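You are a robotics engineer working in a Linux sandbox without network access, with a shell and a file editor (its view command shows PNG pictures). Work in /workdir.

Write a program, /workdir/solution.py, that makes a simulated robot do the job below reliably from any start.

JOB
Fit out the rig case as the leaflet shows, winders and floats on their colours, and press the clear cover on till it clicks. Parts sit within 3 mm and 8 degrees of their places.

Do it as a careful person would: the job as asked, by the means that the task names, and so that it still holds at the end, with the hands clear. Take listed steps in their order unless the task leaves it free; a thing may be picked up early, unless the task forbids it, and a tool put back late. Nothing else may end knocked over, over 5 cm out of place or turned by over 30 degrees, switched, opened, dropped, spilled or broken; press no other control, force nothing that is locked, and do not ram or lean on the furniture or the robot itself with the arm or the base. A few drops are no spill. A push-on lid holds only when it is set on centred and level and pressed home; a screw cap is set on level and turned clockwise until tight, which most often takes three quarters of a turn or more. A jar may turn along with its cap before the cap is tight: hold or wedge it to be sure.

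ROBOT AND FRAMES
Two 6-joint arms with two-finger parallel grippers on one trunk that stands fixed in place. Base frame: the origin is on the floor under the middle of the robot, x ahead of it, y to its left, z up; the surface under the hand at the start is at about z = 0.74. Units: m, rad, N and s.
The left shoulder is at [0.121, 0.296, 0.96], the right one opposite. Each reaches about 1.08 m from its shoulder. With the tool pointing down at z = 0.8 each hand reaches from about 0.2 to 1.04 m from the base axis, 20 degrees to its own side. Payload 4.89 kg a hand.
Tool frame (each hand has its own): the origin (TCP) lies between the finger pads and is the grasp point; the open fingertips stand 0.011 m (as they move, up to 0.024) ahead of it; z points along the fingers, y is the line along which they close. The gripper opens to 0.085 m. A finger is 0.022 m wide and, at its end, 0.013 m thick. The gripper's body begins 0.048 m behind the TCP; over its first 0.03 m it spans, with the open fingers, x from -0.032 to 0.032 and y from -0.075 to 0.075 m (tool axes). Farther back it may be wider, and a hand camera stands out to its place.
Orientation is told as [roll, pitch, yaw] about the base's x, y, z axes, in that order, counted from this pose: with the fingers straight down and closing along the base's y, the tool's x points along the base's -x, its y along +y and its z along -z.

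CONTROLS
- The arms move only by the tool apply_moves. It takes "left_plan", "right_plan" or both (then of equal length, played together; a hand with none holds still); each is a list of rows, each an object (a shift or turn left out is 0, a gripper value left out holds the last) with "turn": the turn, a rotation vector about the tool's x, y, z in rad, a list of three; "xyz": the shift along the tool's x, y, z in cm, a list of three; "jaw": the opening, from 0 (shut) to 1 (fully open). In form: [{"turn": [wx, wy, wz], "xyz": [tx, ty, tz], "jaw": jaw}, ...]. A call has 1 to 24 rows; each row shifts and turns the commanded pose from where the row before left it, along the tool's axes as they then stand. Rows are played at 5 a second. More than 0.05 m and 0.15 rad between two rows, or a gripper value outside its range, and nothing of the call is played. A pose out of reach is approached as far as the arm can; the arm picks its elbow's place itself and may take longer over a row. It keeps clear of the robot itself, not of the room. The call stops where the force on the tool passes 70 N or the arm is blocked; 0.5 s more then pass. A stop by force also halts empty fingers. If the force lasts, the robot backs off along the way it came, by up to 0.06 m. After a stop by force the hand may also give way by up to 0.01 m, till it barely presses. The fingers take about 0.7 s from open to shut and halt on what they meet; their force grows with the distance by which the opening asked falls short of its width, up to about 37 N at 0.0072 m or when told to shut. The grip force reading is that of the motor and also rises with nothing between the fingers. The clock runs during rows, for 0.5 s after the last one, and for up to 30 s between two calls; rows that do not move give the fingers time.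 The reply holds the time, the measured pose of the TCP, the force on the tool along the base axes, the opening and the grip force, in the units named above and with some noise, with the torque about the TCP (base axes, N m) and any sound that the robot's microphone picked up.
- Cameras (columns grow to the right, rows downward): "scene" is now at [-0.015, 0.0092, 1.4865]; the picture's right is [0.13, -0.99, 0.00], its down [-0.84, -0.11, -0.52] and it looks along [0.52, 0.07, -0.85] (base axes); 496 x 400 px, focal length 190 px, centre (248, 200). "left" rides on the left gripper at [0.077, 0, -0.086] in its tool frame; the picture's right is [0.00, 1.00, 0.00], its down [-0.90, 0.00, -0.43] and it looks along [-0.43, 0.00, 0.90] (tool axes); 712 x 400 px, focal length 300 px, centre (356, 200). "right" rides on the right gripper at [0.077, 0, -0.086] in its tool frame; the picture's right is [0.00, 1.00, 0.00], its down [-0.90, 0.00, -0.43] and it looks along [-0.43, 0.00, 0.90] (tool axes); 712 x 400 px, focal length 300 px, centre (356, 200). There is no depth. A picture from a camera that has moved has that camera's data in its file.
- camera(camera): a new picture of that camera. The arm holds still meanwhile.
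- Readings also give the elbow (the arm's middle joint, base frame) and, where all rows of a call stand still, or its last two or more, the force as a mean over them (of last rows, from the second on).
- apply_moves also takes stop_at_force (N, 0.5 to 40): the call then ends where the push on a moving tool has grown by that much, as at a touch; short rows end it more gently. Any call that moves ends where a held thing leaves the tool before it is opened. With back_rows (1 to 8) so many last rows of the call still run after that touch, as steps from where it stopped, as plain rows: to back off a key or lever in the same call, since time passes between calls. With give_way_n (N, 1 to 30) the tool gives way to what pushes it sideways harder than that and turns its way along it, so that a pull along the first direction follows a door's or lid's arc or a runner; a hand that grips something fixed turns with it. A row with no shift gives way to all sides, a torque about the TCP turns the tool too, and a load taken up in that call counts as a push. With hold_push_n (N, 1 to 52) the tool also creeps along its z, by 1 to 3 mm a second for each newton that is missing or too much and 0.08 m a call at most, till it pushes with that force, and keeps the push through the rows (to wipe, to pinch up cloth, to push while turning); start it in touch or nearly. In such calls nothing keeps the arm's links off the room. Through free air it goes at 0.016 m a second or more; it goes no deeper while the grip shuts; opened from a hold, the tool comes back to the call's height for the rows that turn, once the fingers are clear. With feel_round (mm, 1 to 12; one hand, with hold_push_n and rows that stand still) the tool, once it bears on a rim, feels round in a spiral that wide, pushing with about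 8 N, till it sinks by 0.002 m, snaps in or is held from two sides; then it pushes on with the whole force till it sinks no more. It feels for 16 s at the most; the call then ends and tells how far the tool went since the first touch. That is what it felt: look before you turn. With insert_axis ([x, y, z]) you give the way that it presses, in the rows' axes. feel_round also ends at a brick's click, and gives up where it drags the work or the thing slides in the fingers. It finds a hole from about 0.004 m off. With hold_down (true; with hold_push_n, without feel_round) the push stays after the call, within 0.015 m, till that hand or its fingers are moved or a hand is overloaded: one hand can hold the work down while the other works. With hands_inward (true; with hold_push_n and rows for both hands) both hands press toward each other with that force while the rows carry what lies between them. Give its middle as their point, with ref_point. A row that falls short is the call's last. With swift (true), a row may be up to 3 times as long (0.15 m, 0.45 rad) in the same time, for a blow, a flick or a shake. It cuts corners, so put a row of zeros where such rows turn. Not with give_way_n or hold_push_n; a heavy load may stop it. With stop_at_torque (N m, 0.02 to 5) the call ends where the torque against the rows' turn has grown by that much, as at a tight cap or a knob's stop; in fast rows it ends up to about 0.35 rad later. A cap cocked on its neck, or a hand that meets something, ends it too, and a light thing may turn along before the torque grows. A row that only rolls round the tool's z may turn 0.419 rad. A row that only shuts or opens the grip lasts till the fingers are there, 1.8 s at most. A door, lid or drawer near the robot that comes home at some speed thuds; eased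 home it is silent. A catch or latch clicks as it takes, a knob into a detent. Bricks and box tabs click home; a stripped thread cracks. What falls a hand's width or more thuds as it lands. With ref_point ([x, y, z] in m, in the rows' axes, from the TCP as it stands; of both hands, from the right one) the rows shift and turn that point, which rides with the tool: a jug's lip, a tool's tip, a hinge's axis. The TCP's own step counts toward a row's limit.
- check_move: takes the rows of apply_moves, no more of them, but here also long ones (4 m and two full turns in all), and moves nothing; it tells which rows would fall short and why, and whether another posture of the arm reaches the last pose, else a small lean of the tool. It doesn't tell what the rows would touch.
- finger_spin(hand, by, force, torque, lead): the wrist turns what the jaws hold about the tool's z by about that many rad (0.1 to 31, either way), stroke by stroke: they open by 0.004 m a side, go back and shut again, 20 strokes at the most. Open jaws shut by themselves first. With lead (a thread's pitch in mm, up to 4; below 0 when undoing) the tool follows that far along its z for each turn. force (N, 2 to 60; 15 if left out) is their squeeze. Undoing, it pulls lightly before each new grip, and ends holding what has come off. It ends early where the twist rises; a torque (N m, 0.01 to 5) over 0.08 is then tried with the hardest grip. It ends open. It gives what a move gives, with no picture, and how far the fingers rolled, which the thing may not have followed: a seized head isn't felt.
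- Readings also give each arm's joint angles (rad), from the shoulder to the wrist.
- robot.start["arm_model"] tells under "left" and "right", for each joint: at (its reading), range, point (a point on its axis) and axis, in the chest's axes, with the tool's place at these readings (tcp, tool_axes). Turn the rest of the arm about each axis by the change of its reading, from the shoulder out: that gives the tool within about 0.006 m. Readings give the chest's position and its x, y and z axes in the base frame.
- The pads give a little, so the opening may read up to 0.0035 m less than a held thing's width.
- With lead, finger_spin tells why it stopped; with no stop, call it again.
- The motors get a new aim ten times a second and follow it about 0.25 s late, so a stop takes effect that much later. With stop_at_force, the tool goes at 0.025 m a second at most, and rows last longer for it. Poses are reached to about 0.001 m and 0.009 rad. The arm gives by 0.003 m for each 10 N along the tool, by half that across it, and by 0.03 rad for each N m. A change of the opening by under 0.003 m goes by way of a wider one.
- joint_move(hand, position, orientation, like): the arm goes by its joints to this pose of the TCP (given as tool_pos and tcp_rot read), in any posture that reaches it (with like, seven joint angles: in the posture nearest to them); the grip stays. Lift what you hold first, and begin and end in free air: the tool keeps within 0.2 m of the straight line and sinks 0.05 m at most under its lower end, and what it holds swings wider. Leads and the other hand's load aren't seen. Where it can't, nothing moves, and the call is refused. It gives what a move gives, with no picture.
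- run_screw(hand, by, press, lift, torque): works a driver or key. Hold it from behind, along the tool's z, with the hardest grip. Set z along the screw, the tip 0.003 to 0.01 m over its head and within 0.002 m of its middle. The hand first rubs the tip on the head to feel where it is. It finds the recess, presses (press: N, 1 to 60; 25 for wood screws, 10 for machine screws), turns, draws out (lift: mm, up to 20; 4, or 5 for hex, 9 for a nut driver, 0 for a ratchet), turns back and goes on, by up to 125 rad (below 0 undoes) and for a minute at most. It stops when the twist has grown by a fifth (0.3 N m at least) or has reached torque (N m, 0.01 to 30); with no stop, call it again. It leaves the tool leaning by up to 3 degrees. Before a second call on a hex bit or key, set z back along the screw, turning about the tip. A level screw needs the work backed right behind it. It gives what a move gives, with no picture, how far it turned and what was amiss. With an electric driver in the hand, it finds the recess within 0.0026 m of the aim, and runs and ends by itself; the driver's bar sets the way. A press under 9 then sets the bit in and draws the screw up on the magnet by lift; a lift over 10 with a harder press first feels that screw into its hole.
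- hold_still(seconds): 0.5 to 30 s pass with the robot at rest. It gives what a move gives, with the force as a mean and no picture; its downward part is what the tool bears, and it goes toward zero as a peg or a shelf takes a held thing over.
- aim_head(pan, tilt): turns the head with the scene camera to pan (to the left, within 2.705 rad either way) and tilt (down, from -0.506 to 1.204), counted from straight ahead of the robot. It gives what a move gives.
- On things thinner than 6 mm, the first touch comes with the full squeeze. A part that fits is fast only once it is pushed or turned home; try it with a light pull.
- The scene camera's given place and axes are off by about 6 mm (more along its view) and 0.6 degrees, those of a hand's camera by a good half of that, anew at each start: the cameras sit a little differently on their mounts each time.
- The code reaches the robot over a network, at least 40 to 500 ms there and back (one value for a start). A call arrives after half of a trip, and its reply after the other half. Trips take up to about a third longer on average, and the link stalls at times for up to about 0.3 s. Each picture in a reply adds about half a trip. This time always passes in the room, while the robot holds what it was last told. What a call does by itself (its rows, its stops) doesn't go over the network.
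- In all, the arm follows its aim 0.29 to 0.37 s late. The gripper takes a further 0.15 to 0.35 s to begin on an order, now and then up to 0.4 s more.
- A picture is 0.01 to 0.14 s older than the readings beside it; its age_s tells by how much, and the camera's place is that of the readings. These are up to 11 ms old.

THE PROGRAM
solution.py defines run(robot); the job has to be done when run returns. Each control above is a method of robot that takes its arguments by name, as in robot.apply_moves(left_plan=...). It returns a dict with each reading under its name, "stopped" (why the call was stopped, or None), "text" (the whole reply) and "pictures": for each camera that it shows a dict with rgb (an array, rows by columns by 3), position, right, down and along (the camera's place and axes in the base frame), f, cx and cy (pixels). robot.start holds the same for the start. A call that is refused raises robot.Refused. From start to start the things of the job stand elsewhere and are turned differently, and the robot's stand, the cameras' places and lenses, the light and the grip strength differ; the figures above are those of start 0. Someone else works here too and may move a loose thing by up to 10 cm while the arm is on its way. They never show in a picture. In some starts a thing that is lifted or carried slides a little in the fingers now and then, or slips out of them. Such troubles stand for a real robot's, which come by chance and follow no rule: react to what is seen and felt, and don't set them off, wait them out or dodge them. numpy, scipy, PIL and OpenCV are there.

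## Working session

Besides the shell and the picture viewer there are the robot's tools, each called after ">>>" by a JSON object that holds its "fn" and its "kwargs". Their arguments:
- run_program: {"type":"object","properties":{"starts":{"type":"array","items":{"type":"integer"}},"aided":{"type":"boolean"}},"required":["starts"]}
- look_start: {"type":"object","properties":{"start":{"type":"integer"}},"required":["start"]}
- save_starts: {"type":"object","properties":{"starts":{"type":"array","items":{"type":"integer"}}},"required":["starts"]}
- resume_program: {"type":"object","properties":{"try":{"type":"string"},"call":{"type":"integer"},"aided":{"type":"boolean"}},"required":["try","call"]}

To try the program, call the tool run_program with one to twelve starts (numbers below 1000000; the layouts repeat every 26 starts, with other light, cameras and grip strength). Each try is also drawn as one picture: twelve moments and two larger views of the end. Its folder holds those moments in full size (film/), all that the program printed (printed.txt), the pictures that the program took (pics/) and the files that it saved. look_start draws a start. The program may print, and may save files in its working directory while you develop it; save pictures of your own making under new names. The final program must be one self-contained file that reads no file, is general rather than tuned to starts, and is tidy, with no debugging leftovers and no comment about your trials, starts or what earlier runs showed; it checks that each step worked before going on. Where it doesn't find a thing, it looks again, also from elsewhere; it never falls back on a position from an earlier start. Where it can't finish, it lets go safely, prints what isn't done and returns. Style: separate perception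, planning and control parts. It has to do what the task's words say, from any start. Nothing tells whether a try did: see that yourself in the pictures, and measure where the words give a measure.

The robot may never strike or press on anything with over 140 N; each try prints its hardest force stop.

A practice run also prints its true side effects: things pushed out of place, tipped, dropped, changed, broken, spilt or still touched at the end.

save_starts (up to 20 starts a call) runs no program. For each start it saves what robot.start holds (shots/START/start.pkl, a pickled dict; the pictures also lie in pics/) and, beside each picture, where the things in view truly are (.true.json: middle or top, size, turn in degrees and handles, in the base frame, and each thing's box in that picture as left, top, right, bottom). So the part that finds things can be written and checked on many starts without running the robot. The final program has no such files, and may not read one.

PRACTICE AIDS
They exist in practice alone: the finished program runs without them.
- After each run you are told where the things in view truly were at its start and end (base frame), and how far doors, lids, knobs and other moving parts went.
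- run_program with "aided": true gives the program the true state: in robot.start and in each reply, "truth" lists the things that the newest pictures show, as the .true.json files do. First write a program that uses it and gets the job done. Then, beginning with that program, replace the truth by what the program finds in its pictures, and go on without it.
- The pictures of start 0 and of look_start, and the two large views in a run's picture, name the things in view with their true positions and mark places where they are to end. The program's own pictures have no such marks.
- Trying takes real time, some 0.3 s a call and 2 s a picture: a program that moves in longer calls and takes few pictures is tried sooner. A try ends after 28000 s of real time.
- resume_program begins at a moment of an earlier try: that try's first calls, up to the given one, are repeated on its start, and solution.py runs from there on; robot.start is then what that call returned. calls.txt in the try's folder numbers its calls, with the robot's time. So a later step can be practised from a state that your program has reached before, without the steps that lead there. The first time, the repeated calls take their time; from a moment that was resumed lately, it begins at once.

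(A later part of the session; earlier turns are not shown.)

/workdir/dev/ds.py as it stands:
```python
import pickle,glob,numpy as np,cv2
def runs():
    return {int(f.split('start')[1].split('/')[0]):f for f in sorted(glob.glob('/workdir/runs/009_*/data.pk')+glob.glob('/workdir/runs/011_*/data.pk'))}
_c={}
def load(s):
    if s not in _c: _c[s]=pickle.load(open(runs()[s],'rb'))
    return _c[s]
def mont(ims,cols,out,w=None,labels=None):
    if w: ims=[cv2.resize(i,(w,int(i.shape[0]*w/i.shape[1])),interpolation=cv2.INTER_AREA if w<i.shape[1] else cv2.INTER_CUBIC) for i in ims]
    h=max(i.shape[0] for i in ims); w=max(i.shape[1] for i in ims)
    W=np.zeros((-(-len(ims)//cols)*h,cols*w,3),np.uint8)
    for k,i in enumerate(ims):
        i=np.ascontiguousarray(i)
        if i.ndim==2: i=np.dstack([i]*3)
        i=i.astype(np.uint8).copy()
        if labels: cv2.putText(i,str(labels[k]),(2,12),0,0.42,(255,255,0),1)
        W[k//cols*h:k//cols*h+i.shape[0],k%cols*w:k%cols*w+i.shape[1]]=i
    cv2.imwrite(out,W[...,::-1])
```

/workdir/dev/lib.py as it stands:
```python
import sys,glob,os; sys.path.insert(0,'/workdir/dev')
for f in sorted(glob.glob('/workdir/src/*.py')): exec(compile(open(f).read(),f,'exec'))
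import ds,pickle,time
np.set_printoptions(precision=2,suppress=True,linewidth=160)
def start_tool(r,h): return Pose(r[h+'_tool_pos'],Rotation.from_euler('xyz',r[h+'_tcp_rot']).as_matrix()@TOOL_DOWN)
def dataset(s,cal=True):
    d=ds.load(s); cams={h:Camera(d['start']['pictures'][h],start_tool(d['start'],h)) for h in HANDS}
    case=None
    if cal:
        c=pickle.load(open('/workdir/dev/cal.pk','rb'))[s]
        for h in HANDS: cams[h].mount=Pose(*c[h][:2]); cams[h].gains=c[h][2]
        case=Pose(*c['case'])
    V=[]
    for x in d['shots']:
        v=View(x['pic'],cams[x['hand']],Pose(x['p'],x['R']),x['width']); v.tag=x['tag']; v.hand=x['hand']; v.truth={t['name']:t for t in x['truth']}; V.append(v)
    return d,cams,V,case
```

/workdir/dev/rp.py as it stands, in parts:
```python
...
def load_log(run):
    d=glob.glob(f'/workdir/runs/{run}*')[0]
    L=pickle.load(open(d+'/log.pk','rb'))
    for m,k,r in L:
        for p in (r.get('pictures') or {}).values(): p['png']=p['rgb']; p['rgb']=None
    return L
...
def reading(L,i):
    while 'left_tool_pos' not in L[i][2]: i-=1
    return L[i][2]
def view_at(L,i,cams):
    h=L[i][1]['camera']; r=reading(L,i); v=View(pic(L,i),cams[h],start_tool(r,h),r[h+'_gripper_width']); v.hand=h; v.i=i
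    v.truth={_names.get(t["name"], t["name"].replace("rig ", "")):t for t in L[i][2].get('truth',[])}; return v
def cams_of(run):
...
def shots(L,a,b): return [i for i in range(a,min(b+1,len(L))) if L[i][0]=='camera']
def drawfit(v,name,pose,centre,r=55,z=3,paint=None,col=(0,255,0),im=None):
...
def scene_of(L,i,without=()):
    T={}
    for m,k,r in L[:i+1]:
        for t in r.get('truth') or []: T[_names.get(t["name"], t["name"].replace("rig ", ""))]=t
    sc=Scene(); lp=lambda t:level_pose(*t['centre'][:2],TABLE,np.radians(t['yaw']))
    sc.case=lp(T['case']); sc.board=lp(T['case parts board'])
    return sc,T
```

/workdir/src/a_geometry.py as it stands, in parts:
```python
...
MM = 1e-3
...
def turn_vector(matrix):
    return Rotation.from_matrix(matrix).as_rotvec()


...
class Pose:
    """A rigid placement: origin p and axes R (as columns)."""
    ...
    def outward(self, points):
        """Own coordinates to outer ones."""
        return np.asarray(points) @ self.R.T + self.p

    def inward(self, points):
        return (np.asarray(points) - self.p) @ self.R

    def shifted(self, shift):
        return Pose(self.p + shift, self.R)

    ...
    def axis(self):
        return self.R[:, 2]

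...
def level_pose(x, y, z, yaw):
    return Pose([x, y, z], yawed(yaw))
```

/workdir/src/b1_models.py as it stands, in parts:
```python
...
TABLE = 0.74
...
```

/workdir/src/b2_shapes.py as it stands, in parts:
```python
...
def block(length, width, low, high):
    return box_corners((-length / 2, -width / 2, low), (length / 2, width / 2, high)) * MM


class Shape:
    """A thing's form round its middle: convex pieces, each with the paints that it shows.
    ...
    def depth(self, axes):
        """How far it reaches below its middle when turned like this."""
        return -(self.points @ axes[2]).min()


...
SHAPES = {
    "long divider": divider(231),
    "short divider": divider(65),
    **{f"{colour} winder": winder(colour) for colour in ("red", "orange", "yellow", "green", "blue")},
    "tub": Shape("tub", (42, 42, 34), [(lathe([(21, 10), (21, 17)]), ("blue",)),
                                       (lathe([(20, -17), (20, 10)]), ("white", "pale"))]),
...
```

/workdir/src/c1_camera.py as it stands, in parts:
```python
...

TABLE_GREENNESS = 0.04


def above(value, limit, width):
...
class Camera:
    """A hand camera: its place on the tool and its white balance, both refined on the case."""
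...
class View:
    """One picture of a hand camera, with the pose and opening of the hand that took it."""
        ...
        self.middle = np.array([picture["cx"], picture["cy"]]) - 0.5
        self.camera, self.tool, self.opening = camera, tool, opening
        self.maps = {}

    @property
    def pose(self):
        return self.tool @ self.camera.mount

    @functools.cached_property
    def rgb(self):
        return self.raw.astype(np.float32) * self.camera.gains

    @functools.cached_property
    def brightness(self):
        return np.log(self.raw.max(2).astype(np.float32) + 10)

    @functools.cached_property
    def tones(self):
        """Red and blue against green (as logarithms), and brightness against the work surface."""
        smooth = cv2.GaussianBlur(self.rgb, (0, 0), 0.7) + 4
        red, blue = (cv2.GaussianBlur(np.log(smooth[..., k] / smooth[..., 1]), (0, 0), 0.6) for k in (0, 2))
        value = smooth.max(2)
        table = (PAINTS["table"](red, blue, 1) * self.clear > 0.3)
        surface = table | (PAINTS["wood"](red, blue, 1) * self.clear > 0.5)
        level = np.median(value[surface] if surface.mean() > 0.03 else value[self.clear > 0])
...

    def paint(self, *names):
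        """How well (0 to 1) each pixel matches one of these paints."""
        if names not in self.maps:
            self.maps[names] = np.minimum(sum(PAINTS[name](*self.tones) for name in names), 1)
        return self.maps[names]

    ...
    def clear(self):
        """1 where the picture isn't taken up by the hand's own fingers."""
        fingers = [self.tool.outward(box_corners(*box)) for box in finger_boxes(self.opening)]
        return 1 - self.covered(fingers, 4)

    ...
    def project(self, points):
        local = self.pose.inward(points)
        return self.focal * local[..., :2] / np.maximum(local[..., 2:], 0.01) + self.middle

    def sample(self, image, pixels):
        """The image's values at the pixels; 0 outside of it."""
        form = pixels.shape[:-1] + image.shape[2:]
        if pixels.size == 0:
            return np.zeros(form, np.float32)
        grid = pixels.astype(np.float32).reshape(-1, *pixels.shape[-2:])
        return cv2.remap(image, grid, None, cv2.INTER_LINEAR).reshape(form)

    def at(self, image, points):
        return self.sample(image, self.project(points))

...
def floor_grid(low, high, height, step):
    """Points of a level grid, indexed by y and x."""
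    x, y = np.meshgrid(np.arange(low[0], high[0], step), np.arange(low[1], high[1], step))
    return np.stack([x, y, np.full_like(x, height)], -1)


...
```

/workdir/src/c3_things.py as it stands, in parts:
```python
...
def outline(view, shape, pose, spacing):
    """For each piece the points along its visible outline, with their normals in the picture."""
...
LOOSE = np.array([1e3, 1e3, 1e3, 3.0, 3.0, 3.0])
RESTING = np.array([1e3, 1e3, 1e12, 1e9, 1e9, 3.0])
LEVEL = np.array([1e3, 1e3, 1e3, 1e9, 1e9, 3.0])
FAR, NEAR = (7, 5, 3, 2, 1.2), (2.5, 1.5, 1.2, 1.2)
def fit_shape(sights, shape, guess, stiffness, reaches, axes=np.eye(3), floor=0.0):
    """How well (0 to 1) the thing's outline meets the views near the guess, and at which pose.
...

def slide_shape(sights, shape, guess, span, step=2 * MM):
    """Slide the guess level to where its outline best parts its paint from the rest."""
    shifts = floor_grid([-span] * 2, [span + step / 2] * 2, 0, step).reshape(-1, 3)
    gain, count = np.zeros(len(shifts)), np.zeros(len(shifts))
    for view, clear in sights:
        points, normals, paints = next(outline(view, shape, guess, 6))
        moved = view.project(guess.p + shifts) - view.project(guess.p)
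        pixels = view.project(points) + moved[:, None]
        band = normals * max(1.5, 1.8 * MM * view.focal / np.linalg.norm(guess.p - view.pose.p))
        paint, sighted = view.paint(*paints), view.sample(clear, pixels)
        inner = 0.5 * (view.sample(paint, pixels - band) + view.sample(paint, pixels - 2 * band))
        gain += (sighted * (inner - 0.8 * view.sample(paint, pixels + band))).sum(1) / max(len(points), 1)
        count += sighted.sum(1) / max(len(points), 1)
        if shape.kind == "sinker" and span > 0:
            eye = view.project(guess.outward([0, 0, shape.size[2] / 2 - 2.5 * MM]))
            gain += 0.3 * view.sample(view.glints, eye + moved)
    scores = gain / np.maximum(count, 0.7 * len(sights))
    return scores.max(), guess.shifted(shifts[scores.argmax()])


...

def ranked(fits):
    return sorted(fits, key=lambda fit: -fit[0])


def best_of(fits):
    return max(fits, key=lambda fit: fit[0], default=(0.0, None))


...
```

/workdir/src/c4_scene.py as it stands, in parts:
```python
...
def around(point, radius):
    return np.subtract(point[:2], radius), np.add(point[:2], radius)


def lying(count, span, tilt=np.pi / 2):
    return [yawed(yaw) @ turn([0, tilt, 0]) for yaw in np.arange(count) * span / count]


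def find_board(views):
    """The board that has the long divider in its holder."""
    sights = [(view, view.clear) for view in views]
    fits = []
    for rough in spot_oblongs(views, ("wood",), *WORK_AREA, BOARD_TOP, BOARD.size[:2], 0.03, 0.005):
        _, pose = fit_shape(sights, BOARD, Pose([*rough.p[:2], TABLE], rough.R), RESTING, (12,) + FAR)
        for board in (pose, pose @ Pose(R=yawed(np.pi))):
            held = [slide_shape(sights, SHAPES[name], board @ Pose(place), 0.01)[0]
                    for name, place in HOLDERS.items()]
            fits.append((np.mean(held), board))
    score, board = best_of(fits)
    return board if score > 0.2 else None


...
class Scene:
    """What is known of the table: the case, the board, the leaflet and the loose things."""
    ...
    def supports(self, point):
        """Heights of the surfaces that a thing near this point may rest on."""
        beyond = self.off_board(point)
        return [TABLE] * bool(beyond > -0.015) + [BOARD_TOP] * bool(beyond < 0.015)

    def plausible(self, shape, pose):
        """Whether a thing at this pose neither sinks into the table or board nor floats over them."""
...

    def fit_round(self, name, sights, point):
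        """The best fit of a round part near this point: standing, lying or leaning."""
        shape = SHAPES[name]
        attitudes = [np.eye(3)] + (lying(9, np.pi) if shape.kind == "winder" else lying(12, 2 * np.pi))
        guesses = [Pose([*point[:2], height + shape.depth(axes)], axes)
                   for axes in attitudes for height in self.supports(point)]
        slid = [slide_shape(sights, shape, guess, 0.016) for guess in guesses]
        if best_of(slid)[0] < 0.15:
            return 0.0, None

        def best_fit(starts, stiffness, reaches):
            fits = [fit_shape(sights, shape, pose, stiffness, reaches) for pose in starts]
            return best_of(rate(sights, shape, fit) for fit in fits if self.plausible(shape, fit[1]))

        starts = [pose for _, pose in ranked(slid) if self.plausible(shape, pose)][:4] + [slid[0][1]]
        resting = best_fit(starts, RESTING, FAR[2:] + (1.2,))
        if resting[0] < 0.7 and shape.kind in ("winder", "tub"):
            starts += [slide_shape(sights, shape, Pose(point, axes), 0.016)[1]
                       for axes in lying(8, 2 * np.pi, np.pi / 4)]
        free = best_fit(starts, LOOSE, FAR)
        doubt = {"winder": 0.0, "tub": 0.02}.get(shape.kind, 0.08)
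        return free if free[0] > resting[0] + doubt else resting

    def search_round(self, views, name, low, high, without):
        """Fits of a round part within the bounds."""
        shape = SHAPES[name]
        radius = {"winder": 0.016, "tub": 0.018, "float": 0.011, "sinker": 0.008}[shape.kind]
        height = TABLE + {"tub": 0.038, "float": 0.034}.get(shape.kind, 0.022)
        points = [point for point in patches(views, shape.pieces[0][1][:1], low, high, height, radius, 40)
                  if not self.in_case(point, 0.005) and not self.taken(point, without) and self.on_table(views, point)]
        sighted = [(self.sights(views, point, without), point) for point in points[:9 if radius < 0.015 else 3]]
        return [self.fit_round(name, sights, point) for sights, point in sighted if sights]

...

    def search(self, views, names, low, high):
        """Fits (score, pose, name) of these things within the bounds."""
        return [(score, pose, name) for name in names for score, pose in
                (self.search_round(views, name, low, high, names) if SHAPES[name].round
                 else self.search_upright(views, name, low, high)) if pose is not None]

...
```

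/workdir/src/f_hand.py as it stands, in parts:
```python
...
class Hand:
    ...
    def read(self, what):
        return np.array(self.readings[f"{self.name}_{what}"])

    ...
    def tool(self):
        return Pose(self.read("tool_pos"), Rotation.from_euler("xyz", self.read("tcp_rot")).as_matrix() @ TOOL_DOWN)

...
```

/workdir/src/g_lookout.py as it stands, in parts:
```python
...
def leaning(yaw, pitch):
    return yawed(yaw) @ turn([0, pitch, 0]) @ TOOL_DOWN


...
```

View /workdir/v/a.png

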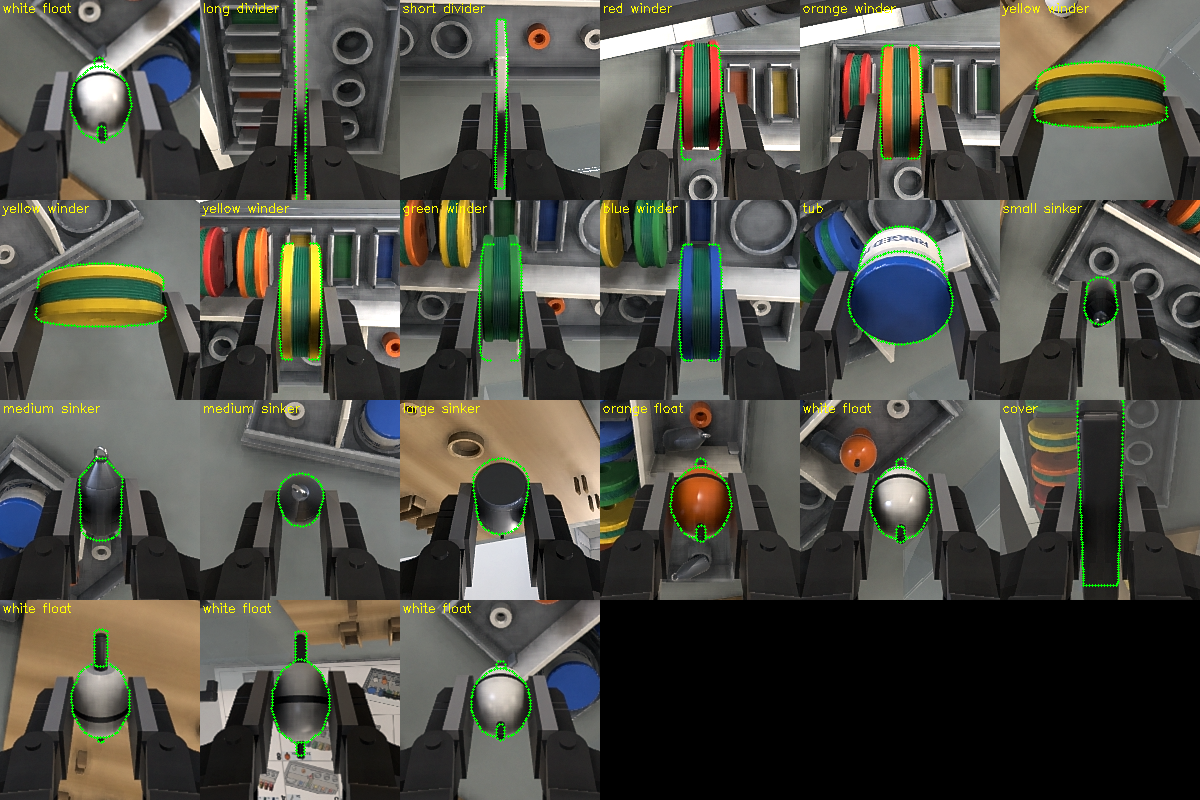

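```bash
cd /workdir; cat > dev/t_cov.py <<'E'
exec(open('/workdir/dev/rp.py').read())
ims=[];lab=[]
for run in ('016_start53','016_start66','016_start69'):
    N,S=pickle.load(open(f'/tmp/notes_{run}.pk','rb')); L=load_log(run); C=cams_of(run)
    for i,what,name,p,R,t in N:
        if what=='examine' and name=='cover':
            true=level_pose(*t['centre'],np.radians(t['yaw']))
            for k in shots(L,i-8,i)[-2:]:
                v=view_at(L,k,C); ims.append(drawfit(v,name,true,true.outward([0,0,0.03]),r=130,z=1.5)); lab.append(str(k))
            print(run,(p-t['centre'])*1000,t)
            break
ds.mont(ims,3,'v/a.png',labels=lab)
E
python3 dev/t_cov.py
```

```text
016_start53 [-0.11  0.11 -2.99] {'name': 'clear cover', 'centre': [0.535, -0.09, 0.782], 'size': [0.247, 0.151, 0.084], 'yaw': -90.0, 'tilt': 0, 'foot_top_z': [0.74, 0.824]}
016_start66 [ 0.15  1.07 -2.81] {'name': 'clear cover', 'centre': [0.49, -0.328, 0.782], 'size': [0.247, 0.151, 0.084], 'yaw': -93.0, 'tilt': 0, 'foot_top_z': [0.74, 0.824]}
016_start69 [  2.75   2.37 -13.06] {'name': 'clear cover', 'centre': [0.8, -0.11, 0.782], 'size': [0.247, 0.151, 0.084], 'yaw': -45.0, 'tilt': 0, 'foot_top_z': [0.74, 0.824]}
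```

View /workdir/v/a.png

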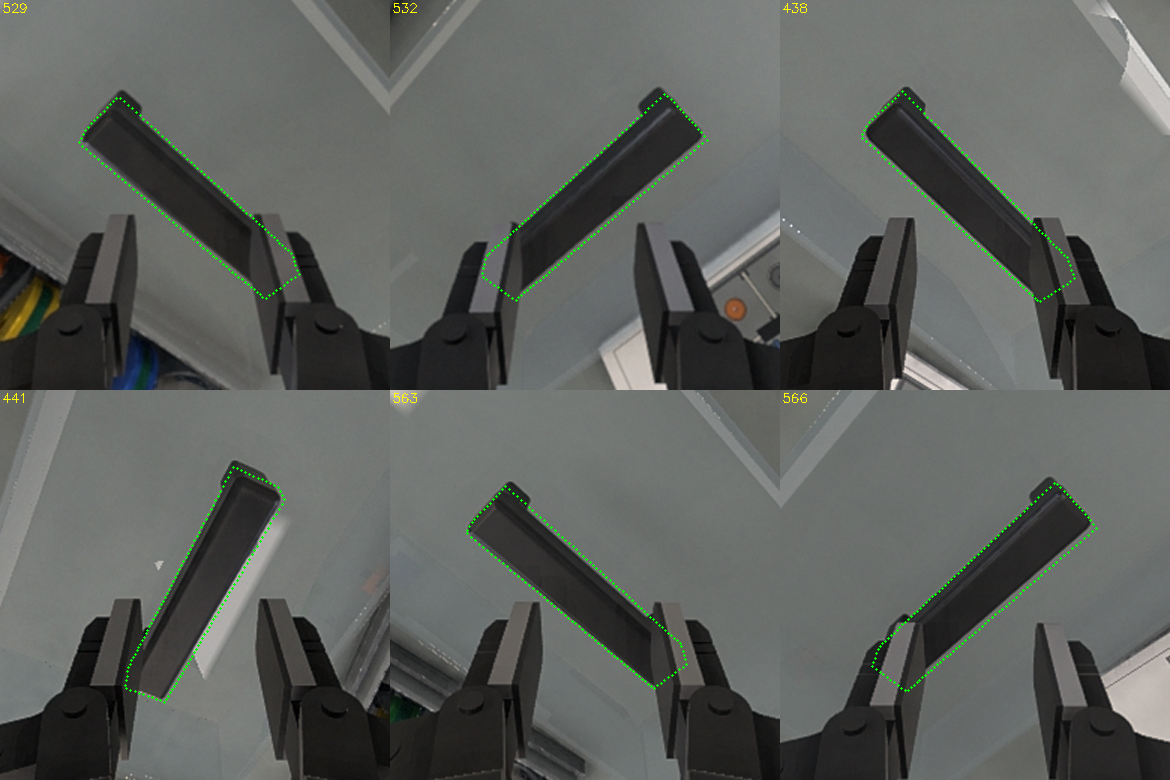

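```bash
cd /workdir; cat > dev/t_cov2.py <<'E'
exec(open('/workdir/dev/rp.py').read())
ims=[];lab=[];A=[]
for run in ('016_start53','016_start66','016_start69','016_start67'):
    L=load_log(run); C=cams_of(run)
    for k in shots(L,0,330):
        T={t['name']:t for t in L[k][2]['truth']}
        if 'clear cover' not in T: continue
        t=T['clear cover']; true=level_pose(*t['centre'],np.radians(t['yaw'])); h=L[k][1]['camera']
        eye=true.inward((start_tool(reading(L,k),h)@C[h].mount).p)-[0,0,0.036]; d=np.linalg.norm(eye)
        if d<0.33 and abs(eye[1])>0.5*d:
            v=view_at(L,k,C)
            if v.at(v.clear,true.outward(SHAPES['cover'].points)).min()>0.9: A.append((d/abs(eye[1]/d),v,true))
A.sort(key=lambda a:a[0])
for d,v,true in A[:6]: ims.append(drawfit(v,'cover',true,true.outward([0,0,0.03]),r=75,z=3)); lab.append('%.2f'%d)
ds.mont(ims,3,'v/a.png',labels=lab); print(len(A))
E
python3 dev/t_cov2.py
```

```text
5
```

View /workdir/v/a.png

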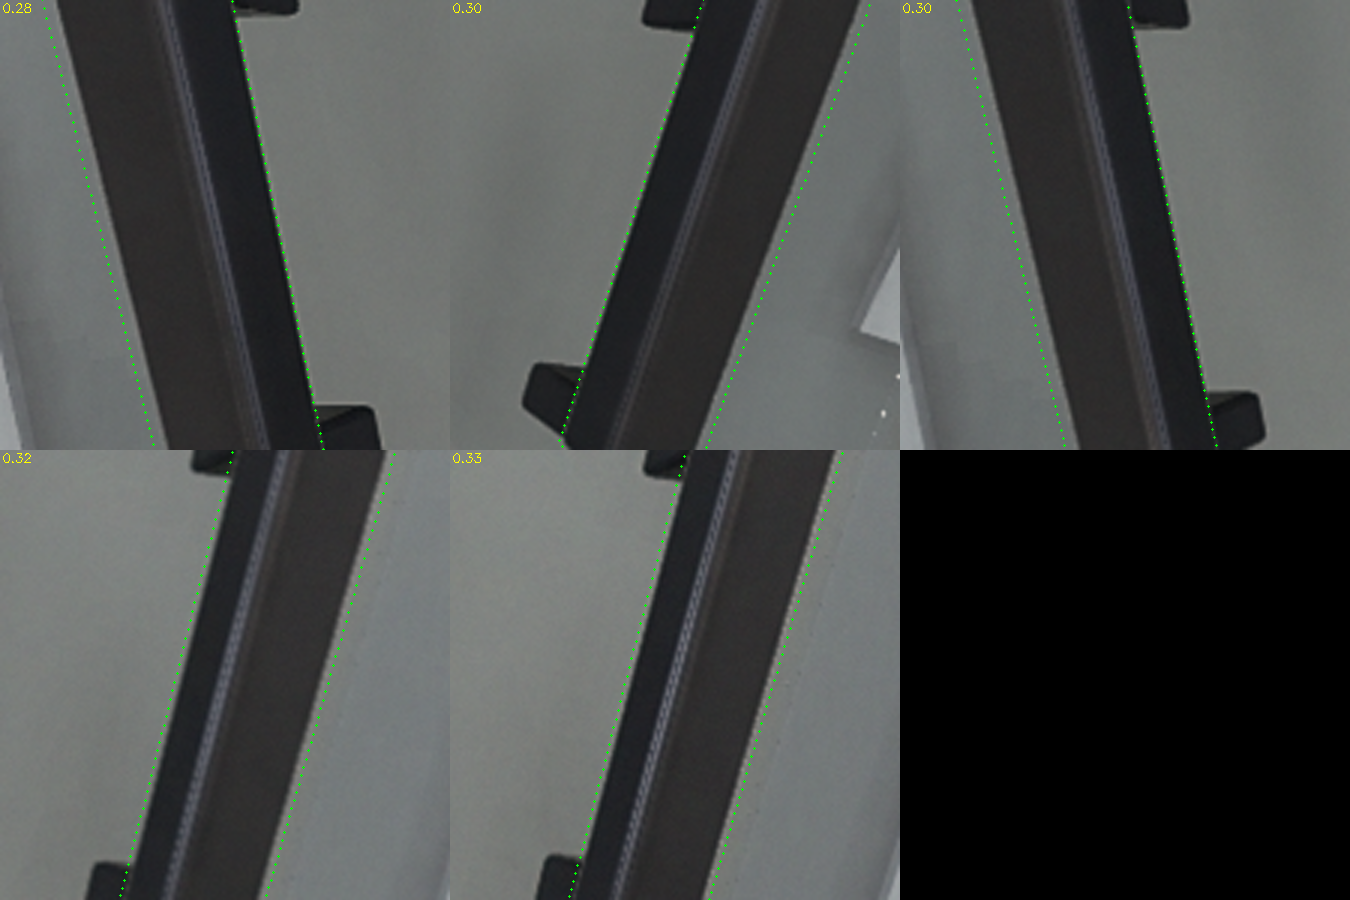

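```bash
cd /workdir; cat > dev/t_cov3.py <<'E'
exec(open('/workdir/dev/rp.py').read())
G=[]
for run in ('016_start53','016_start66','016_start69','016_start67'):
    L=load_log(run); C=cams_of(run); A=[]
    for k in shots(L,0,len(L)):
        T={t['name']:t for t in L[k][2]['truth']}
        if 'clear cover' not in T: continue
        t=T['clear cover']; true=level_pose(*t['centre'],np.radians(t['yaw'])); h=L[k][1]['camera']
        if t['centre'][2]>0.783: break
        eye=true.inward((start_tool(reading(L,k),h)@C[h].mount).p)-[0,0,0.036]; d=np.linalg.norm(eye)
        if d<0.3:
            v=view_at(L,k,C)
            if v.at(v.clear,true.outward(SHAPES['cover'].points)).mean()>0.4: A.append((d,v))
    A.sort(key=lambda a:a[0]); G.append((L and level_pose(*A[0][1].truth['cover']['centre'],np.radians(A[0][1].truth['cover']['yaw'])),[a[1] for a in A[:7]])); print(run,len(A))
def mk(P):
    Ln,W,lo,c,px,pl,pw,pb=P
    bar=np.vstack([block(Ln,W-2*c,lo+c,42-c),block(Ln-2*c,W,lo+c,42-c),block(Ln-2*c,W-2*c,lo,42)])
    return Shape('cover',(247,151,84),[(bar,('black',))]+[(block(pl,pw,pb,lo)+[s*px*MM,0,0],('black',)) for s in (-1,1)])
def ev(P,st=RESTING):
    sh=mk(P); F=[fit_shape([(v,v.clear) for v in V],sh,g,st,(3,2,1.2,1.2)) for g,V in G]; return np.mean([f[0] for f in F]),F
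P=np.array([88,16,29,2,39,10,12,20.]); best=ev(P)[0]; print(best)
for it in range(3):
  for j in range(8):
    for d in (1,-1) if it<2 else (.5,-.5):
        while True:
            Q=P.copy(); Q[j]+=d; s=ev(Q)[0]
            if s>best: best,P=s,Q
            else: break
  print(P,best)
for st in (RESTING,LEVEL,LOOSE):
    for f,(g,V) in zip(ev(P,st)[1],G): print(round(f[0],2),(f[1].p-g.p)*1000,np.degrees(turn_vector(f[1].R@g.R.T)))
E
python3 dev/t_cov3.py
```

```text
016_start53 11
016_start66 9
016_start69 10
016_start67 18
0.4407496401477468
[89. 16. 29.  2. 39. 10. 11. 18.] 0.46727798077023985
[89. 16. 29.  2. 39. 10. 11. 18.] 0.46727798077023985
[89.  15.5 28.5  2.  38.5 10.5 11.  17.5] 0.5161002873465329
0.69 [ 0.2  -0.04  0.  ] [ 0.   -0.    0.44]
0.73 [0.26 0.42 0.  ] [ 0.   -0.   -0.31]
0.45 [-1.87 -1.75  0.  ] [-0.  -0.  -1.5]
0.19 [-0.69  0.3   0.  ] [-0.    0.    0.04]
0.72 [0.03 0.01 0.49] [0.   0.   0.14]
0.74 [0.22 0.42 0.15] [ 0.    0.   -0.31]
0.44 [-1.97 -1.8   0.35] [-0.   -0.   -1.62]
0.17 [-1.42  0.59  2.69] [-0.   -0.   -0.86]
0.72 [-0.17  0.19  0.39] [0.4  0.45 0.36]
0.74 [-0.08  0.5   0.16] [ 0.17  0.47 -0.28]
0.49 [-1.55 -2.59  0.01] [-1.56 -0.99 -2.19]
0.17 [0.76 0.06 3.14] [-1.07 -3.73 -1.41]
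```

```bash
cd /workdir; sed -i "s/A.sort(key=lambda a:a\[0\]); G.append/A=[a for a in A if a[1].truth['cover']==A[0][1].truth['cover']]; A.sort(key=lambda a:a[0]); G.append/; s/P=np.array(\[88,16,29,2,39,10,12,20.\])/P=np.array([89,15.5,28.5,2,38.5,10.5,11,17.5])/; s/if it<2 else/if it<1 else/" dev/t_cov3.py; python3 dev/t_cov3.py
```

```text
016_start53 11
016_start66 9
016_start69 9
016_start67 13
0.6945148465844628
[89.  15.5 28.5  2.  38.5 10.5 13.  16.5] 0.72169563001063
[89.  15.5 29.   1.5 38.5 10.  13.  16. ] 0.7544094440889846
[88.5 15.  29.   1.5 38.5 10.  13.  16. ] 0.7787923545654841
0.81 [ 0.05 -0.03  0.  ] [ 0.   -0.    0.33]
0.78 [ 0.18  0.46 -0.  ] [ 0.    0.   -0.21]
0.79 [-0.49 -0.33  0.  ] [0.   0.   0.16]
0.74 [ 0.17 -0.29  0.  ] [ 0.   -0.    0.37]
0.81 [-0.05 -0.01  0.38] [ 0.   -0.    0.13]
0.78 [ 0.19  0.46 -0.02] [ 0.    0.   -0.21]
0.83 [-0.57 -0.36  0.28] [0.   0.   0.11]
0.74 [ 0.13 -0.28  0.15] [ 0.   -0.    0.37]
0.82 [0.26 0.15 0.3 ] [ 0.42 -0.41  0.31]
0.78 [ 0.15  0.5  -0.03] [ 0.09  0.07 -0.2 ]
0.84 [-0.38 -0.04  0.27] [ 0.55 -0.28  0.21]
0.74 [ 0.21 -0.23  0.16] [ 0.11 -0.14  0.41]
```

```bash
cd /workdir; cp -r src /tmp/src_v2; cat dev/t_search.py | head -50; python3 - <<'E'
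exec(open('/workdir/dev/lib.py').read())
print(sorted(ds.runs()))
d,cams,V,case=dataset(30)
print([ (v.tag,v.hand[0],round(v.pose.p[2],2)) for v in V])
E
```

```text
src=open('/workdir/dev/t_parts.py').read(); exec(src[:src.index("if __name__")])
F=pickle.load(open('dev/fits.pk','rb')); np.set_printoptions(precision=1)
for s in [int(a) for a in sys.argv[1:]] or [s for s in ds.runs() if s!=43]:
    d,cams,V,c=dataset(s); T={myname(n):t for n,t in d['truth'].items()}
    sc=Scene(); sc.case=c; t0=time.process_time()
    over=[v for v in V if v.tag=='over']; sv=[v for v in V if v.tag=='survey']
    B=sc.board=find_board(over)
    t=T['case parts board']; 0 and print(s,'board',(B.p-t['centre'])[:2]*1000,round(np.degrees(B.yaw)-t['yaw'],1),end=' ')
    for vv in (over,over+sv):
        L=sc.leaflet=find_leaflet(vv,B); t=T['case leaflet']; L is None and print('leaf',None if L is None else (L.inward(t['centre'])[:2]*1000,round(np.degrees(L.yaw)-t['yaw'])),end=' ')
    fits=sc.search_upright(over,'cover',*WORK_AREA); sc.assign(['cover'],fits)
    0 and print('cover',[round(f[0],2).item() for f in fits],(sc.poses['cover'].p-T['cover']['centre'])*1000,round(time.process_time()-t0,1))
    o=''
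    for n,p in HOLDERS.items():
        q,P=sc.refit(n,sv,B@Pose(p)); sc.poses[n]=P; o+=f'{q:.2f} {(P.p-T[n]["centre"])*1000}'
    for names in ([n for n in SHAPES if SHAPES[n].kind in('winder','tub')],[n for n in SHAPES if 'float' in n],[n for n in SHAPES if 'sinker' in n]):
        t0=time.process_time(); fits=sc.search_round(sv,names,*around(B.p,0.32),lambda p:(np.abs(c.inward(p)[:2])>[0.125,0.077]).any()); sc.assign(names,fits)
        for n in names:
            true=[f[0] for f in fits if f[1]==n and np.linalg.norm((f[2].p-T[n]['centre'])[:2])<0.008]
            false=[f[0] for f in fits if f[1]==n and min(np.linalg.norm((f[2].p-T[m]['centre'])[:2]) for m in names if m==n or 'sinker' in m)>0.03]
            e=np.linalg.norm(sc.poses[n].p-T[n]['centre'])*1000 if n in sc.poses else -1
            if 0 and max(false+[0])>0.4: print('     fp',n,[(round(f[0],2).item(),B.inward(f[2].p).round(3).tolist(),round(f[2].axis[2],1).item()) for f in fits if f[1]==n and f[0]==max(false)])
            o+=f"|{n[:3]} {100*max(true+[0]):.0f}/{100*max(false+[0]):.0f}"+(f" e={e:.0f}!!" if not 0<=e<3 else '')
        o+=f' ({time.process_time()-t0:.0f}s) '
    print(s,o[o.index('|tub'):])
    o=''
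    names=[n for n in SHAPES if 'sinker' in n]
    for n in SHAPES: 
        if n not in names and (s,n) in F: sc.poses[n]=Pose(*F[s,n])
    for n in names:
        vs=[v for v in V if v.tag=='near '+n]
        if not vs: continue
        fits=sc.search_round(vs,names,*around(T[n]['centre'],0.09),lambda p:not sc.in_case(p))
        tr=[max([f[0] for f in fits if f[1]==m and np.linalg.norm((f[2].p-T[n]['centre'])[:2])<0.008]+[0]) for m in names]
        false=[f[0] for f in fits if min(np.linalg.norm((f[2].p-T[m]['centre'])[:2]) for m in names)>0.025]
        b=best_of([(f[0],f[2]) for f in fits if f[1]==n and np.linalg.norm((f[2].p-T[n]['centre'])[:2])<0.02])[1]
        o+=f"  {n[:3]}{'L' if T[n]['tilt'] else ''} {(np.array(tr)*100).round().astype(int)}{'' if names[np.argmax(tr)]==n else '!!'} f{100*max(false+[0]):.0f} "+(f"{(b.p-T[n]['centre'])*1000} t{np.degrees(np.arccos(b.axis[2].clip(-1,1))):.0f}" if b else '')
    print('   near',o)
[26, 27, 28, 30, 31, 34, 38, 39, 40, 41, 43, 48, 50]
[('over', 'r', np.float64(1.25)), ('over', 'r', np.float64(1.25)), ('calib', 'r', np.float64(0.95)), ('calib', 'r', np.float64(0.97)), ('calib', 'r', np.float64(0.97)), ('calib', 'r', np.float64(0.96)), ('near clear cover', 'r', np.float64(0.98)), ('near clear cover', 'r', np.float64(0.98)), ('over', 'l', np.float64(1.26)), ('survey', 'l', np.float64(1.11)), ('survey', 'l', np.float64(1.11)), ('survey', 'l', np.float64(1.11)), ('survey', 'l', np.float64(1.1)), ('survey', 'l', np.float64(1.11)), ('survey', 'l', np.float64(1.11)), ('calib', 'l', np.float64(0.96)), ('calib', 'l', np.float64(0.97)), ('calib', 'l', np.float64(0.97)), ('calib', 'l', np.float64(0.97)), ('near green rig winder', 'l', np.float64(0.96)), ('near green rig winder', 'l', np.float64(0.96)), ('near red rig winder',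 'l', np.float64(0.96)), ('near red rig winder', 'l', np.float64(0.96)), ('near blue rig winder', 'l', np.float64(0.96)), ('near blue rig winder', 'l', np.float64(0.96)), ('near spare hook tub', 'l', np.float64(0.96)), ('near spare hook tub', 'l', np.float64(0.96)), ('near orange rig winder', 'l', np.float64(0.96)), ('near orange rig winder', 'l', np.float64(0.96)), ('near large sinker', 'l', np.float64(0.96)), ('near large sinker', 'l', np.float64(0.96)), ('near long divider', 'l', np.float64(0.96)), ('near long divider', 'l', np.float64(0.96)), ('near white float', 'l', np.float64(0.96)), ('near white float', 'l', np.float64(0.96)), ('near short divider', 'l', np.float64(0.96)), ('near short divider', 'l', np.float64(0.96)), ('near orange float', 'l', np.float64(0.96)), ('near orange float', 'l', np.float64(0.96)), ('near medium sinker', 'l', np.float64(0.96)), ('near medium sinker', 'l', np.float64(0.96)), ('near yellow rig winder', 'l', np.float64(0.96)), ('near yellow rig winder', 'l', np.float64(0.96)), ('near small sinker', 'l', np.float64(0.96)), ('near small sinker', 'l', np.float64(0.96))]
```

```bash
cd /workdir; cat > dev/mk_pairs.py <<'E'
exec(open('/workdir/dev/rp.py').read())
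def myname(n): return {'spare hook tub':'tub','clear cover':'cover'}.get(n,n.replace('rig ',''))
def pack(v): return dict(png=cv2.imencode('.png',v.raw)[1],f=v.focal,c=v.middle+0.5,mount=(v.camera.mount.p,v.camera.mount.R),gains=v.camera.gains,tool=(v.tool.p,v.tool.R),opening=v.opening)
out=[]; SV=[]
F=pickle.load(open('dev/fits.pk','rb'))
for s in ds.runs():
    if s==43: continue
    d,cams,V,case=dataset(s); T={myname(n):t for n,t in d['truth'].items()}
    others={n:F[s,n] for n in SHAPES if (s,n) in F}
    for tag in sorted({v.tag for v in V if v.tag.startswith('near')}):
        n=myname(tag[5:]); vs=[v for v in V if v.tag==tag]
        out.append(dict(src=str(s),name=n,views=[pack(v) for v in vs],T=T,others=others))
    SV.append(dict(src=str(s),views=[pack(v) for v in V if v.tag=='survey'],T=T,others=others))
    ds._c.clear()
for run in ('016_start53','016_start66','016_start69','016_start67'):
    N,S=pickle.load(open(f'/tmp/notes_{run}.pk','rb')); L=load_log(run); C=cams_of(run); others={}
    for i,what,name,p,R,t in N:
        if what in('survey','left'): others[name]=(p,R)
        if what=='examine' and t and np.linalg.norm((p-t['centre'])[:2])<0.03:
            sc,T=scene_of(L,i); out.append(dict(src=f'{run[-2:]}:{i}',name=name,views=[pack(view_at(L,k,C)) for k in shots(L,i-12,i)[-2:]],T=T,others=dict(others)))
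pickle.dump(out,open('dev/pairs.pk','wb')); pickle.dump(SV,open('dev/surveys.pk','wb')); print(len(out))
E
python3 dev/mk_pairs.py; ls -la dev/*.pk
cat > dev/pl.py <<'E'
exec(open('/workdir/dev/rp.py').read())
def unpack(d):
    c=Camera.__new__(Camera); c.mount=c.given=Pose(*d['mount']); c.gains=d['gains']
    return View(dict(rgb=cv2.imdecode(d['png'],1),f=d['f'],cx=d['c'][0],cy=d['c'][1]),c,Pose(*d['tool']),d['opening'])
def scene_for(e):
    sc=Scene(); lp=lambda t:level_pose(*t['centre'][:2],TABLE,np.radians(t['yaw']))
    sc.case=lp(e['T']['case']); sc.board=lp(e['T']['case parts board']); sc.poses={n:Pose(*p) for n,p in e['others'].items() if n!=e.get('name')}
    return sc
E
cat > dev/t_pairs.py <<'E'
exec(open('/workdir/dev/pl.py').read())
import re,collections
pat=sys.argv[1]; lim=float(sys.argv[2]) if len(sys.argv)>2 else 1.5
rng=np.random.default_rng(0); St=collections.defaultdict(list); ims=[];lab=[]
for e in pickle.load(open(sys.argv[3] if len(sys.argv)>3 else 'dev/pairs.pk','rb')):
    n=e['name']
    if not re.search(pat,n+' '+e['src']): continue
    V=[unpack(d) for d in e['views']]; sc=scene_for(e); t=e['T'][n]; c=np.array(t['centre']); t0=time.process_time()
    score,pose,_=best_of(sc.search(V,[n],*around(c+rng.normal(0,0.004,3),0.03),**({'closely':True} if 'closely' in Scene.search.__code__.co_varnames else {}))+[(0,None,n)]); dt=time.process_time()-t0
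    err=np.linalg.norm(pose.p-c)*1000 if pose is not None else 99; tilt=np.degrees(np.arccos(np.clip(pose.axis[2],-1,1))) if pose is not None else -1
    St[SHAPES[n].kind+('' if t['tilt']<5 else ' tilted')].append((score,err,dt))
    if err>lim or ('winder' not in n and abs(tilt-t['tilt'])>5):
        print(e['src'],n,'%.2f'%score,None if pose is None else (pose.p-c)*1000,'tilt %.0f/%d'%(tilt,t['tilt']),'z',c[2])
        for v in V[:2]: ims.append(drawfit(v,n,pose,c,r=50,z=2)); lab.append(e['src'])
for k,a in St.items(): a=np.array(a); print(k,len(a),'score',np.percentile(a[:,0],[0,10,50]),'err',np.percentile(a[:,1],[50,90,100]),'s %.1f'%a[:,2].mean())
if ims: ds.mont(ims[:36],6,'v/a.png',labels=lab)
E
python3 dev/t_pairs.py "sinker|float|tub|winder"
```

```text
234
-rw-r--r-- 1 agent agent      7660 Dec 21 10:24 dev/cal.pk
-rw-r--r-- 1 agent agent     28539 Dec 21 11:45 dev/fits.pk
-rw-r--r-- 1 agent agent   6749139 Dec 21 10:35 dev/lead.pk
-rw-r--r-- 1 agent agent 163197273 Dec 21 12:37 dev/pairs.pk
-rw-r--r-- 1 agent agent  24770739 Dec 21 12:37 dev/surveys.pk
27 medium sinker 0.59 [ 0.34 -2.23 -0.  ] tilt 0/0 z 0.76
28 tub 0.81 [-0.6  -0.15  1.5 ] tilt 18/15 z 0.761
34 red winder 0.95 [ 0.76  0.09 -1.35] tilt 90/0 z 0.766
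34 tub 0.90 [ 0.4  -1.37  0.66] tilt 19/16 z 0.762
40 medium sinker 0.58 [-0.12  0.16  1.88] tilt 101/84 z 0.751
41 large sinker 0.50 [-0.96 -9.41 -0.  ] tilt 90/90 z 0.751
41 medium sinker 0.53 [2.92 2.32 0.  ] tilt 90/90 z 0.749
48 orange winder 0.74 [-1.28  0.45 -1.68] tilt 89/0 z 0.775
48 white float 0.80 [ 0.4  -0.08  2.56] tilt 3/0 z 0.776
53:288 green winder 0.88 [-0.53  0.83  1.19] tilt 54/47 z 0.766
53:478 orange float 0.82 [-0.62  0.4   1.78] tilt 1/0 z 0.776
53:505 white float 0.78 [ 0.85 -0.17  1.86] tilt 2/0 z 0.767
66:351 medium sinker 0.44 [ 4.22 -3.85 -2.  ] tilt 90/84 z 0.751
69:407 medium sinker 0.00 None tilt -1/90 z 0.749
69:431 medium sinker 0.00 None tilt -1/90 z 0.749
69:491 white float 0.68 [-0.76 -0.95  1.04] tilt 89/90 z 0.762
67:387 medium sinker 0.51 [ 1.88  3.19 -0.  ] tilt 90/90 z 0.749
67:648 large sinker 0.44 [-0.5   0.08 -1.  ] tilt 90/80 z 0.752
winder 63 score [0.74 0.92 0.96] err [0.51 0.98 2.16] s 0.2
winder tilted 21 score [0.85 0.88 0.95] err [0.75 0.99 1.54] s 0.2
sinker 38 score [0.5  0.58 0.73] err [0.37 0.65 2.26] s 0.2
float 31 score [0.47 0.75 0.81] err [0.53 1.05 2.59] s 0.2
tub 13 score [0.82 0.84 0.88] err [0.53 0.92 1.22] s 0.2
tub tilted 3 score [0.81 0.82 0.9 ] err [1.57 1.61 1.62] s 0.3
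sinker tilted 14 score [0.   0.13 0.52] err [ 1.57 72.14 99.  ] s 0.2
float tilted 2 score [0.68 0.68 0.7 ] err [1.52 1.59 1.6 ] s 0.3
```

```bash
cd /workdir; python3 - <<'E'
import re
def sub(f,a,b,cnt=1):
    s=open(f).read(); assert a in s,(f,a); open(f,'w').write(s.replace(a,b,cnt))
sub('src/c1_camera.py','''    def paint(self, *names):''','''    @functools.cached_property
    def edges(self):
        """How clearly an edge runs through each pixel: cosine and sine of twice its normal's angle."""
        smooth = cv2.GaussianBlur(np.log(self.rgb + 12), (0, 0), 0.7)
        x, y = (cv2.Sobel(smooth, -1, *order) / 8 for order in ((1, 0), (0, 1)))
        doubled = np.dstack([(x * x - y * y).sum(2), 2 * (x * y).sum(2)])
        return cv2.GaussianBlur(doubled / (np.linalg.norm(doubled, axis=2, keepdims=True) + EDGE_STEP ** 2), (0, 0), 0.8)

    def paint(self, *names):''')
sub('src/c1_camera.py','TABLE_GREENNESS = 0.04\n','TABLE_GREENNESS = 0.04\nEDGE_STEP = 0.06\n')
s=open('src/c3_things.py').read()
a=s.index('def slide_shape'); b=s.index('def ranked')
new='''def probes(view, shape, pose):
    """Pixels, and weights for the four layers of evidence there, whose sum tells if the thing is at this pose."""
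    loops = list(outline(view, shape, pose, 2))
    points, normals = (np.vstack([loop[k] for loop in loops]) for k in (0, 1))
    pixels, (x, y), painted = view.project(points), normals.T, len(loops[0][0])
    band = normals[:painted] * max(1.5, 1.8 * MM * view.focal / np.linalg.norm(pose.p - view.pose.p))
    places = [pixels] + [pixels[:painted] + reach * band for reach in (-1, -2, 1)]
    weights = [np.column_stack([x * x - y * y, 2 * x * y, 0 * x, 0 * x]) * W_EDGE / max(len(points), 1)]
    weights += [np.tile([0, 0, W_PAINT * share / max(painted, 1), 0], (painted, 1)) for share in (0.5, 0.5, -0.8)]
    if shape.kind == "sinker":
        places.append(view.project(pose.outward([[0, 0, shape.size[2] / 2 - 2.5 * MM]])))
        weights.append([[0, 0, 0, W_GLINT]])
    return np.vstack(places), np.vstack(weights)


W_EDGE, W_PAINT, W_GLINT = 0.6, 0.4, 0.15


def evidence(view, clear, shape):
    return np.dstack([view.edges, view.paint(*shape.pieces[0][1]), view.glints]) * clear[..., None]


def sweep(sights, shape, guesses, shifts):
    """For each guess the shift that fits the views best: a list of scores and poses."""
    middle = np.mean([guess.p for guess in guesses], 0) + shifts.mean(0)
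    gain, count = np.zeros((2, len(guesses), len(shifts)), np.float32)
    for view, clear in sights:
        centre = view.project(middle)
        moved = [view.project(guess.p + shifts) - centre for guess in guesses]
        marks = [probes(view, shape, Pose(middle, guess.R)) for guess in guesses]
        size = int(max(np.abs(pixels - centre).max() for pixels, _ in marks)) + 2
        span = int(np.abs(moved).max()) + 2
        if size + span > 400:
            continue
        window = floor_grid([-size - span] * 2, [size + span + 1] * 2, 0, 1)[..., :2] + centre
        layers = view.sample(evidence(view, clear, shape), window)
        in_sight = cv2.blur(clear, (size, size))
        for k, (pixels, weights) in enumerate(marks):
            template = np.zeros((2 * size + 1, 2 * size + 1, 4), np.float32)
            columns, rows = np.round(pixels - centre).astype(int).T + size
            np.add.at(template, (rows, columns), weights)
            gain[k] += view.sample(cv2.matchTemplate(layers, template, cv2.TM_CCORR), moved[k] + span)
            count[k] += view.sample(in_sight, moved[k] + centre)
    scores = gain / np.maximum(count, 0.7 * len(sights))
    return [(row.max(), guess.shifted(shifts[row.argmax()])) for guess, row in zip(guesses, scores)]


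def shift_grid(span, lifts=(0.0,)):
    return np.vstack([floor_grid([-span] * 2, [span + MM / 2] * 2, lift, 1.25 * MM).reshape(-1, 3) for lift in lifts])


def rate(sights, shape, fit):
    """A fit's score with the paint inside the outline, and a sinker's eye, counted in."""
    score, pose = fit
    return (0.5 * score + 0.5 * sweep(sights, shape, [pose], np.zeros((1, 3)))[0][0]) * (1 if len(sights) > 1 else 0.8), pose


'''
open('src/c3_things.py','w').write(s[:a]+new+s[b:])
s=open('src/c4_scene.py').read()
s=s.replace('''slide_shape(sights, SHAPES[name], board @ Pose(place), 0.01)[0]''','''sweep(sights, SHAPES[name], [board @ Pose(place)], shift_grid(0.01))[0][0]''')
a=s.index('    def fit_round'); b=s.index('    def search_round')
new='''    def fit_round(self, name, sights, point, closely):
        """The best fit of a round part near this point: standing, lying or leaning."""
        shape = SHAPES[name]

        def swept(attitudes, heights, lifts):
            guesses = [Pose([*point[:2], height + shape.depth(axes)], axes) for axes in attitudes for height in heights]
            fits = ranked(sweep(sights, shape, guesses, shift_grid(0.018, lifts)))
            return [fit for fit in fits if self.plausible(shape, fit[1])]

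        def best_fit(starts, stiffness, reaches):
            fits = [fit_shape(sights, shape, pose, stiffness, reaches) for _, pose in starts]
            return best_of(rate(sights, shape, fit) for fit in fits if self.plausible(shape, fit[1]))

        spacing = 0.18 if closely else 0.4
        starts = swept(attitudes(shape, (0, 90), spacing), self.supports(point), [0.0])[:4]
        if best_of(starts)[0] < 0.15:
            return 0.0, None
        resting = best_fit(starts, RESTING, NEAR)
        if resting[0] < GOOD and (closely or shape.kind in ("winder", "tub")):
            tilts = range(15, 180, 15) if closely else (25, 55)
            starts += swept(attitudes(shape, tilts, 1.5 * spacing), self.supports(point)[:1], np.arange(0, 0.02, 0.002))[:5]
        free = best_fit(starts, LOOSE, FAR[2:] + (1.2,))
        doubt = {"winder": 0.0, "tub": 0.02}.get(shape.kind, 0.05)
        return free if free[0] > resting[0] + doubt else resting

'''
s=s[:a]+new+s[b:]
s=s.replace('''def lying(count''','''GOOD = 0.7


def attitudes(shape, tilts, spacing):
    """Axes of a round thing, tilted by each of these degrees and to all sides, about this far (rad) apart."""
    found = []
    for tilt in np.radians([tilt for tilt in tilts if tilt <= 90 or shape.kind != "winder"]):
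        span = np.pi if shape.kind == "winder" and tilt > 1.5 else 2 * np.pi
        found += lying(max(1, round(span * np.sin(tilt) / spacing)), span, tilt)
    return found


def lying(count''')
s=s.replace('def search_round(self, views, name, low, high, without):','def search_round(self, views, name, low, high, without, closely):').replace('self.fit_round(name, sights, point) for','self.fit_round(name, sights, point, closely) for')
s=s.replace('def search(self, views, names, low, high):','def search(self, views, names, low, high, closely=False):').replace('self.search_round(views, name, low, high, names)','self.search_round(views, name, low, high, names, closely)')
open('src/c4_scene.py','w').write(s)
E
python3 dev/t_pairs.py "sinker"
```

```text
31 small sinker 0.71 [-0.03 -0.34 -1.89] tilt 3/0 z 0.767
40 medium sinker 0.49 [ 0.86  0.33 -2.  ] tilt 90/84 z 0.751
41 large sinker 0.61 [-0.46 -1.58 -0.  ] tilt 90/90 z 0.751
41 medium sinker 0.46 [ 2.68 -2.23  0.  ] tilt 90/90 z 0.749
53:396 small sinker 0.73 [-0.53  0.38 -1.89] tilt 4/0 z 0.767
66:351 medium sinker 0.39 [ 0.95  4.25 -2.  ] tilt 90/84 z 0.751
69:407 medium sinker 0.00 None tilt -1/90 z 0.749
67:387 medium sinker 0.49 [1.62 0.23 0.  ] tilt 90/90 z 0.749
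67:648 large sinker 0.34 [-0.61 -0.22 -1.  ] tilt 90/80 z 0.752
sinker 38 score [0.46 0.56 0.7 ] err [0.41 0.91 2.  ] s 7.9
sinker tilted 14 score [0.   0.35 0.49] err [ 1.2  4.4 99. ] s 13.2
```

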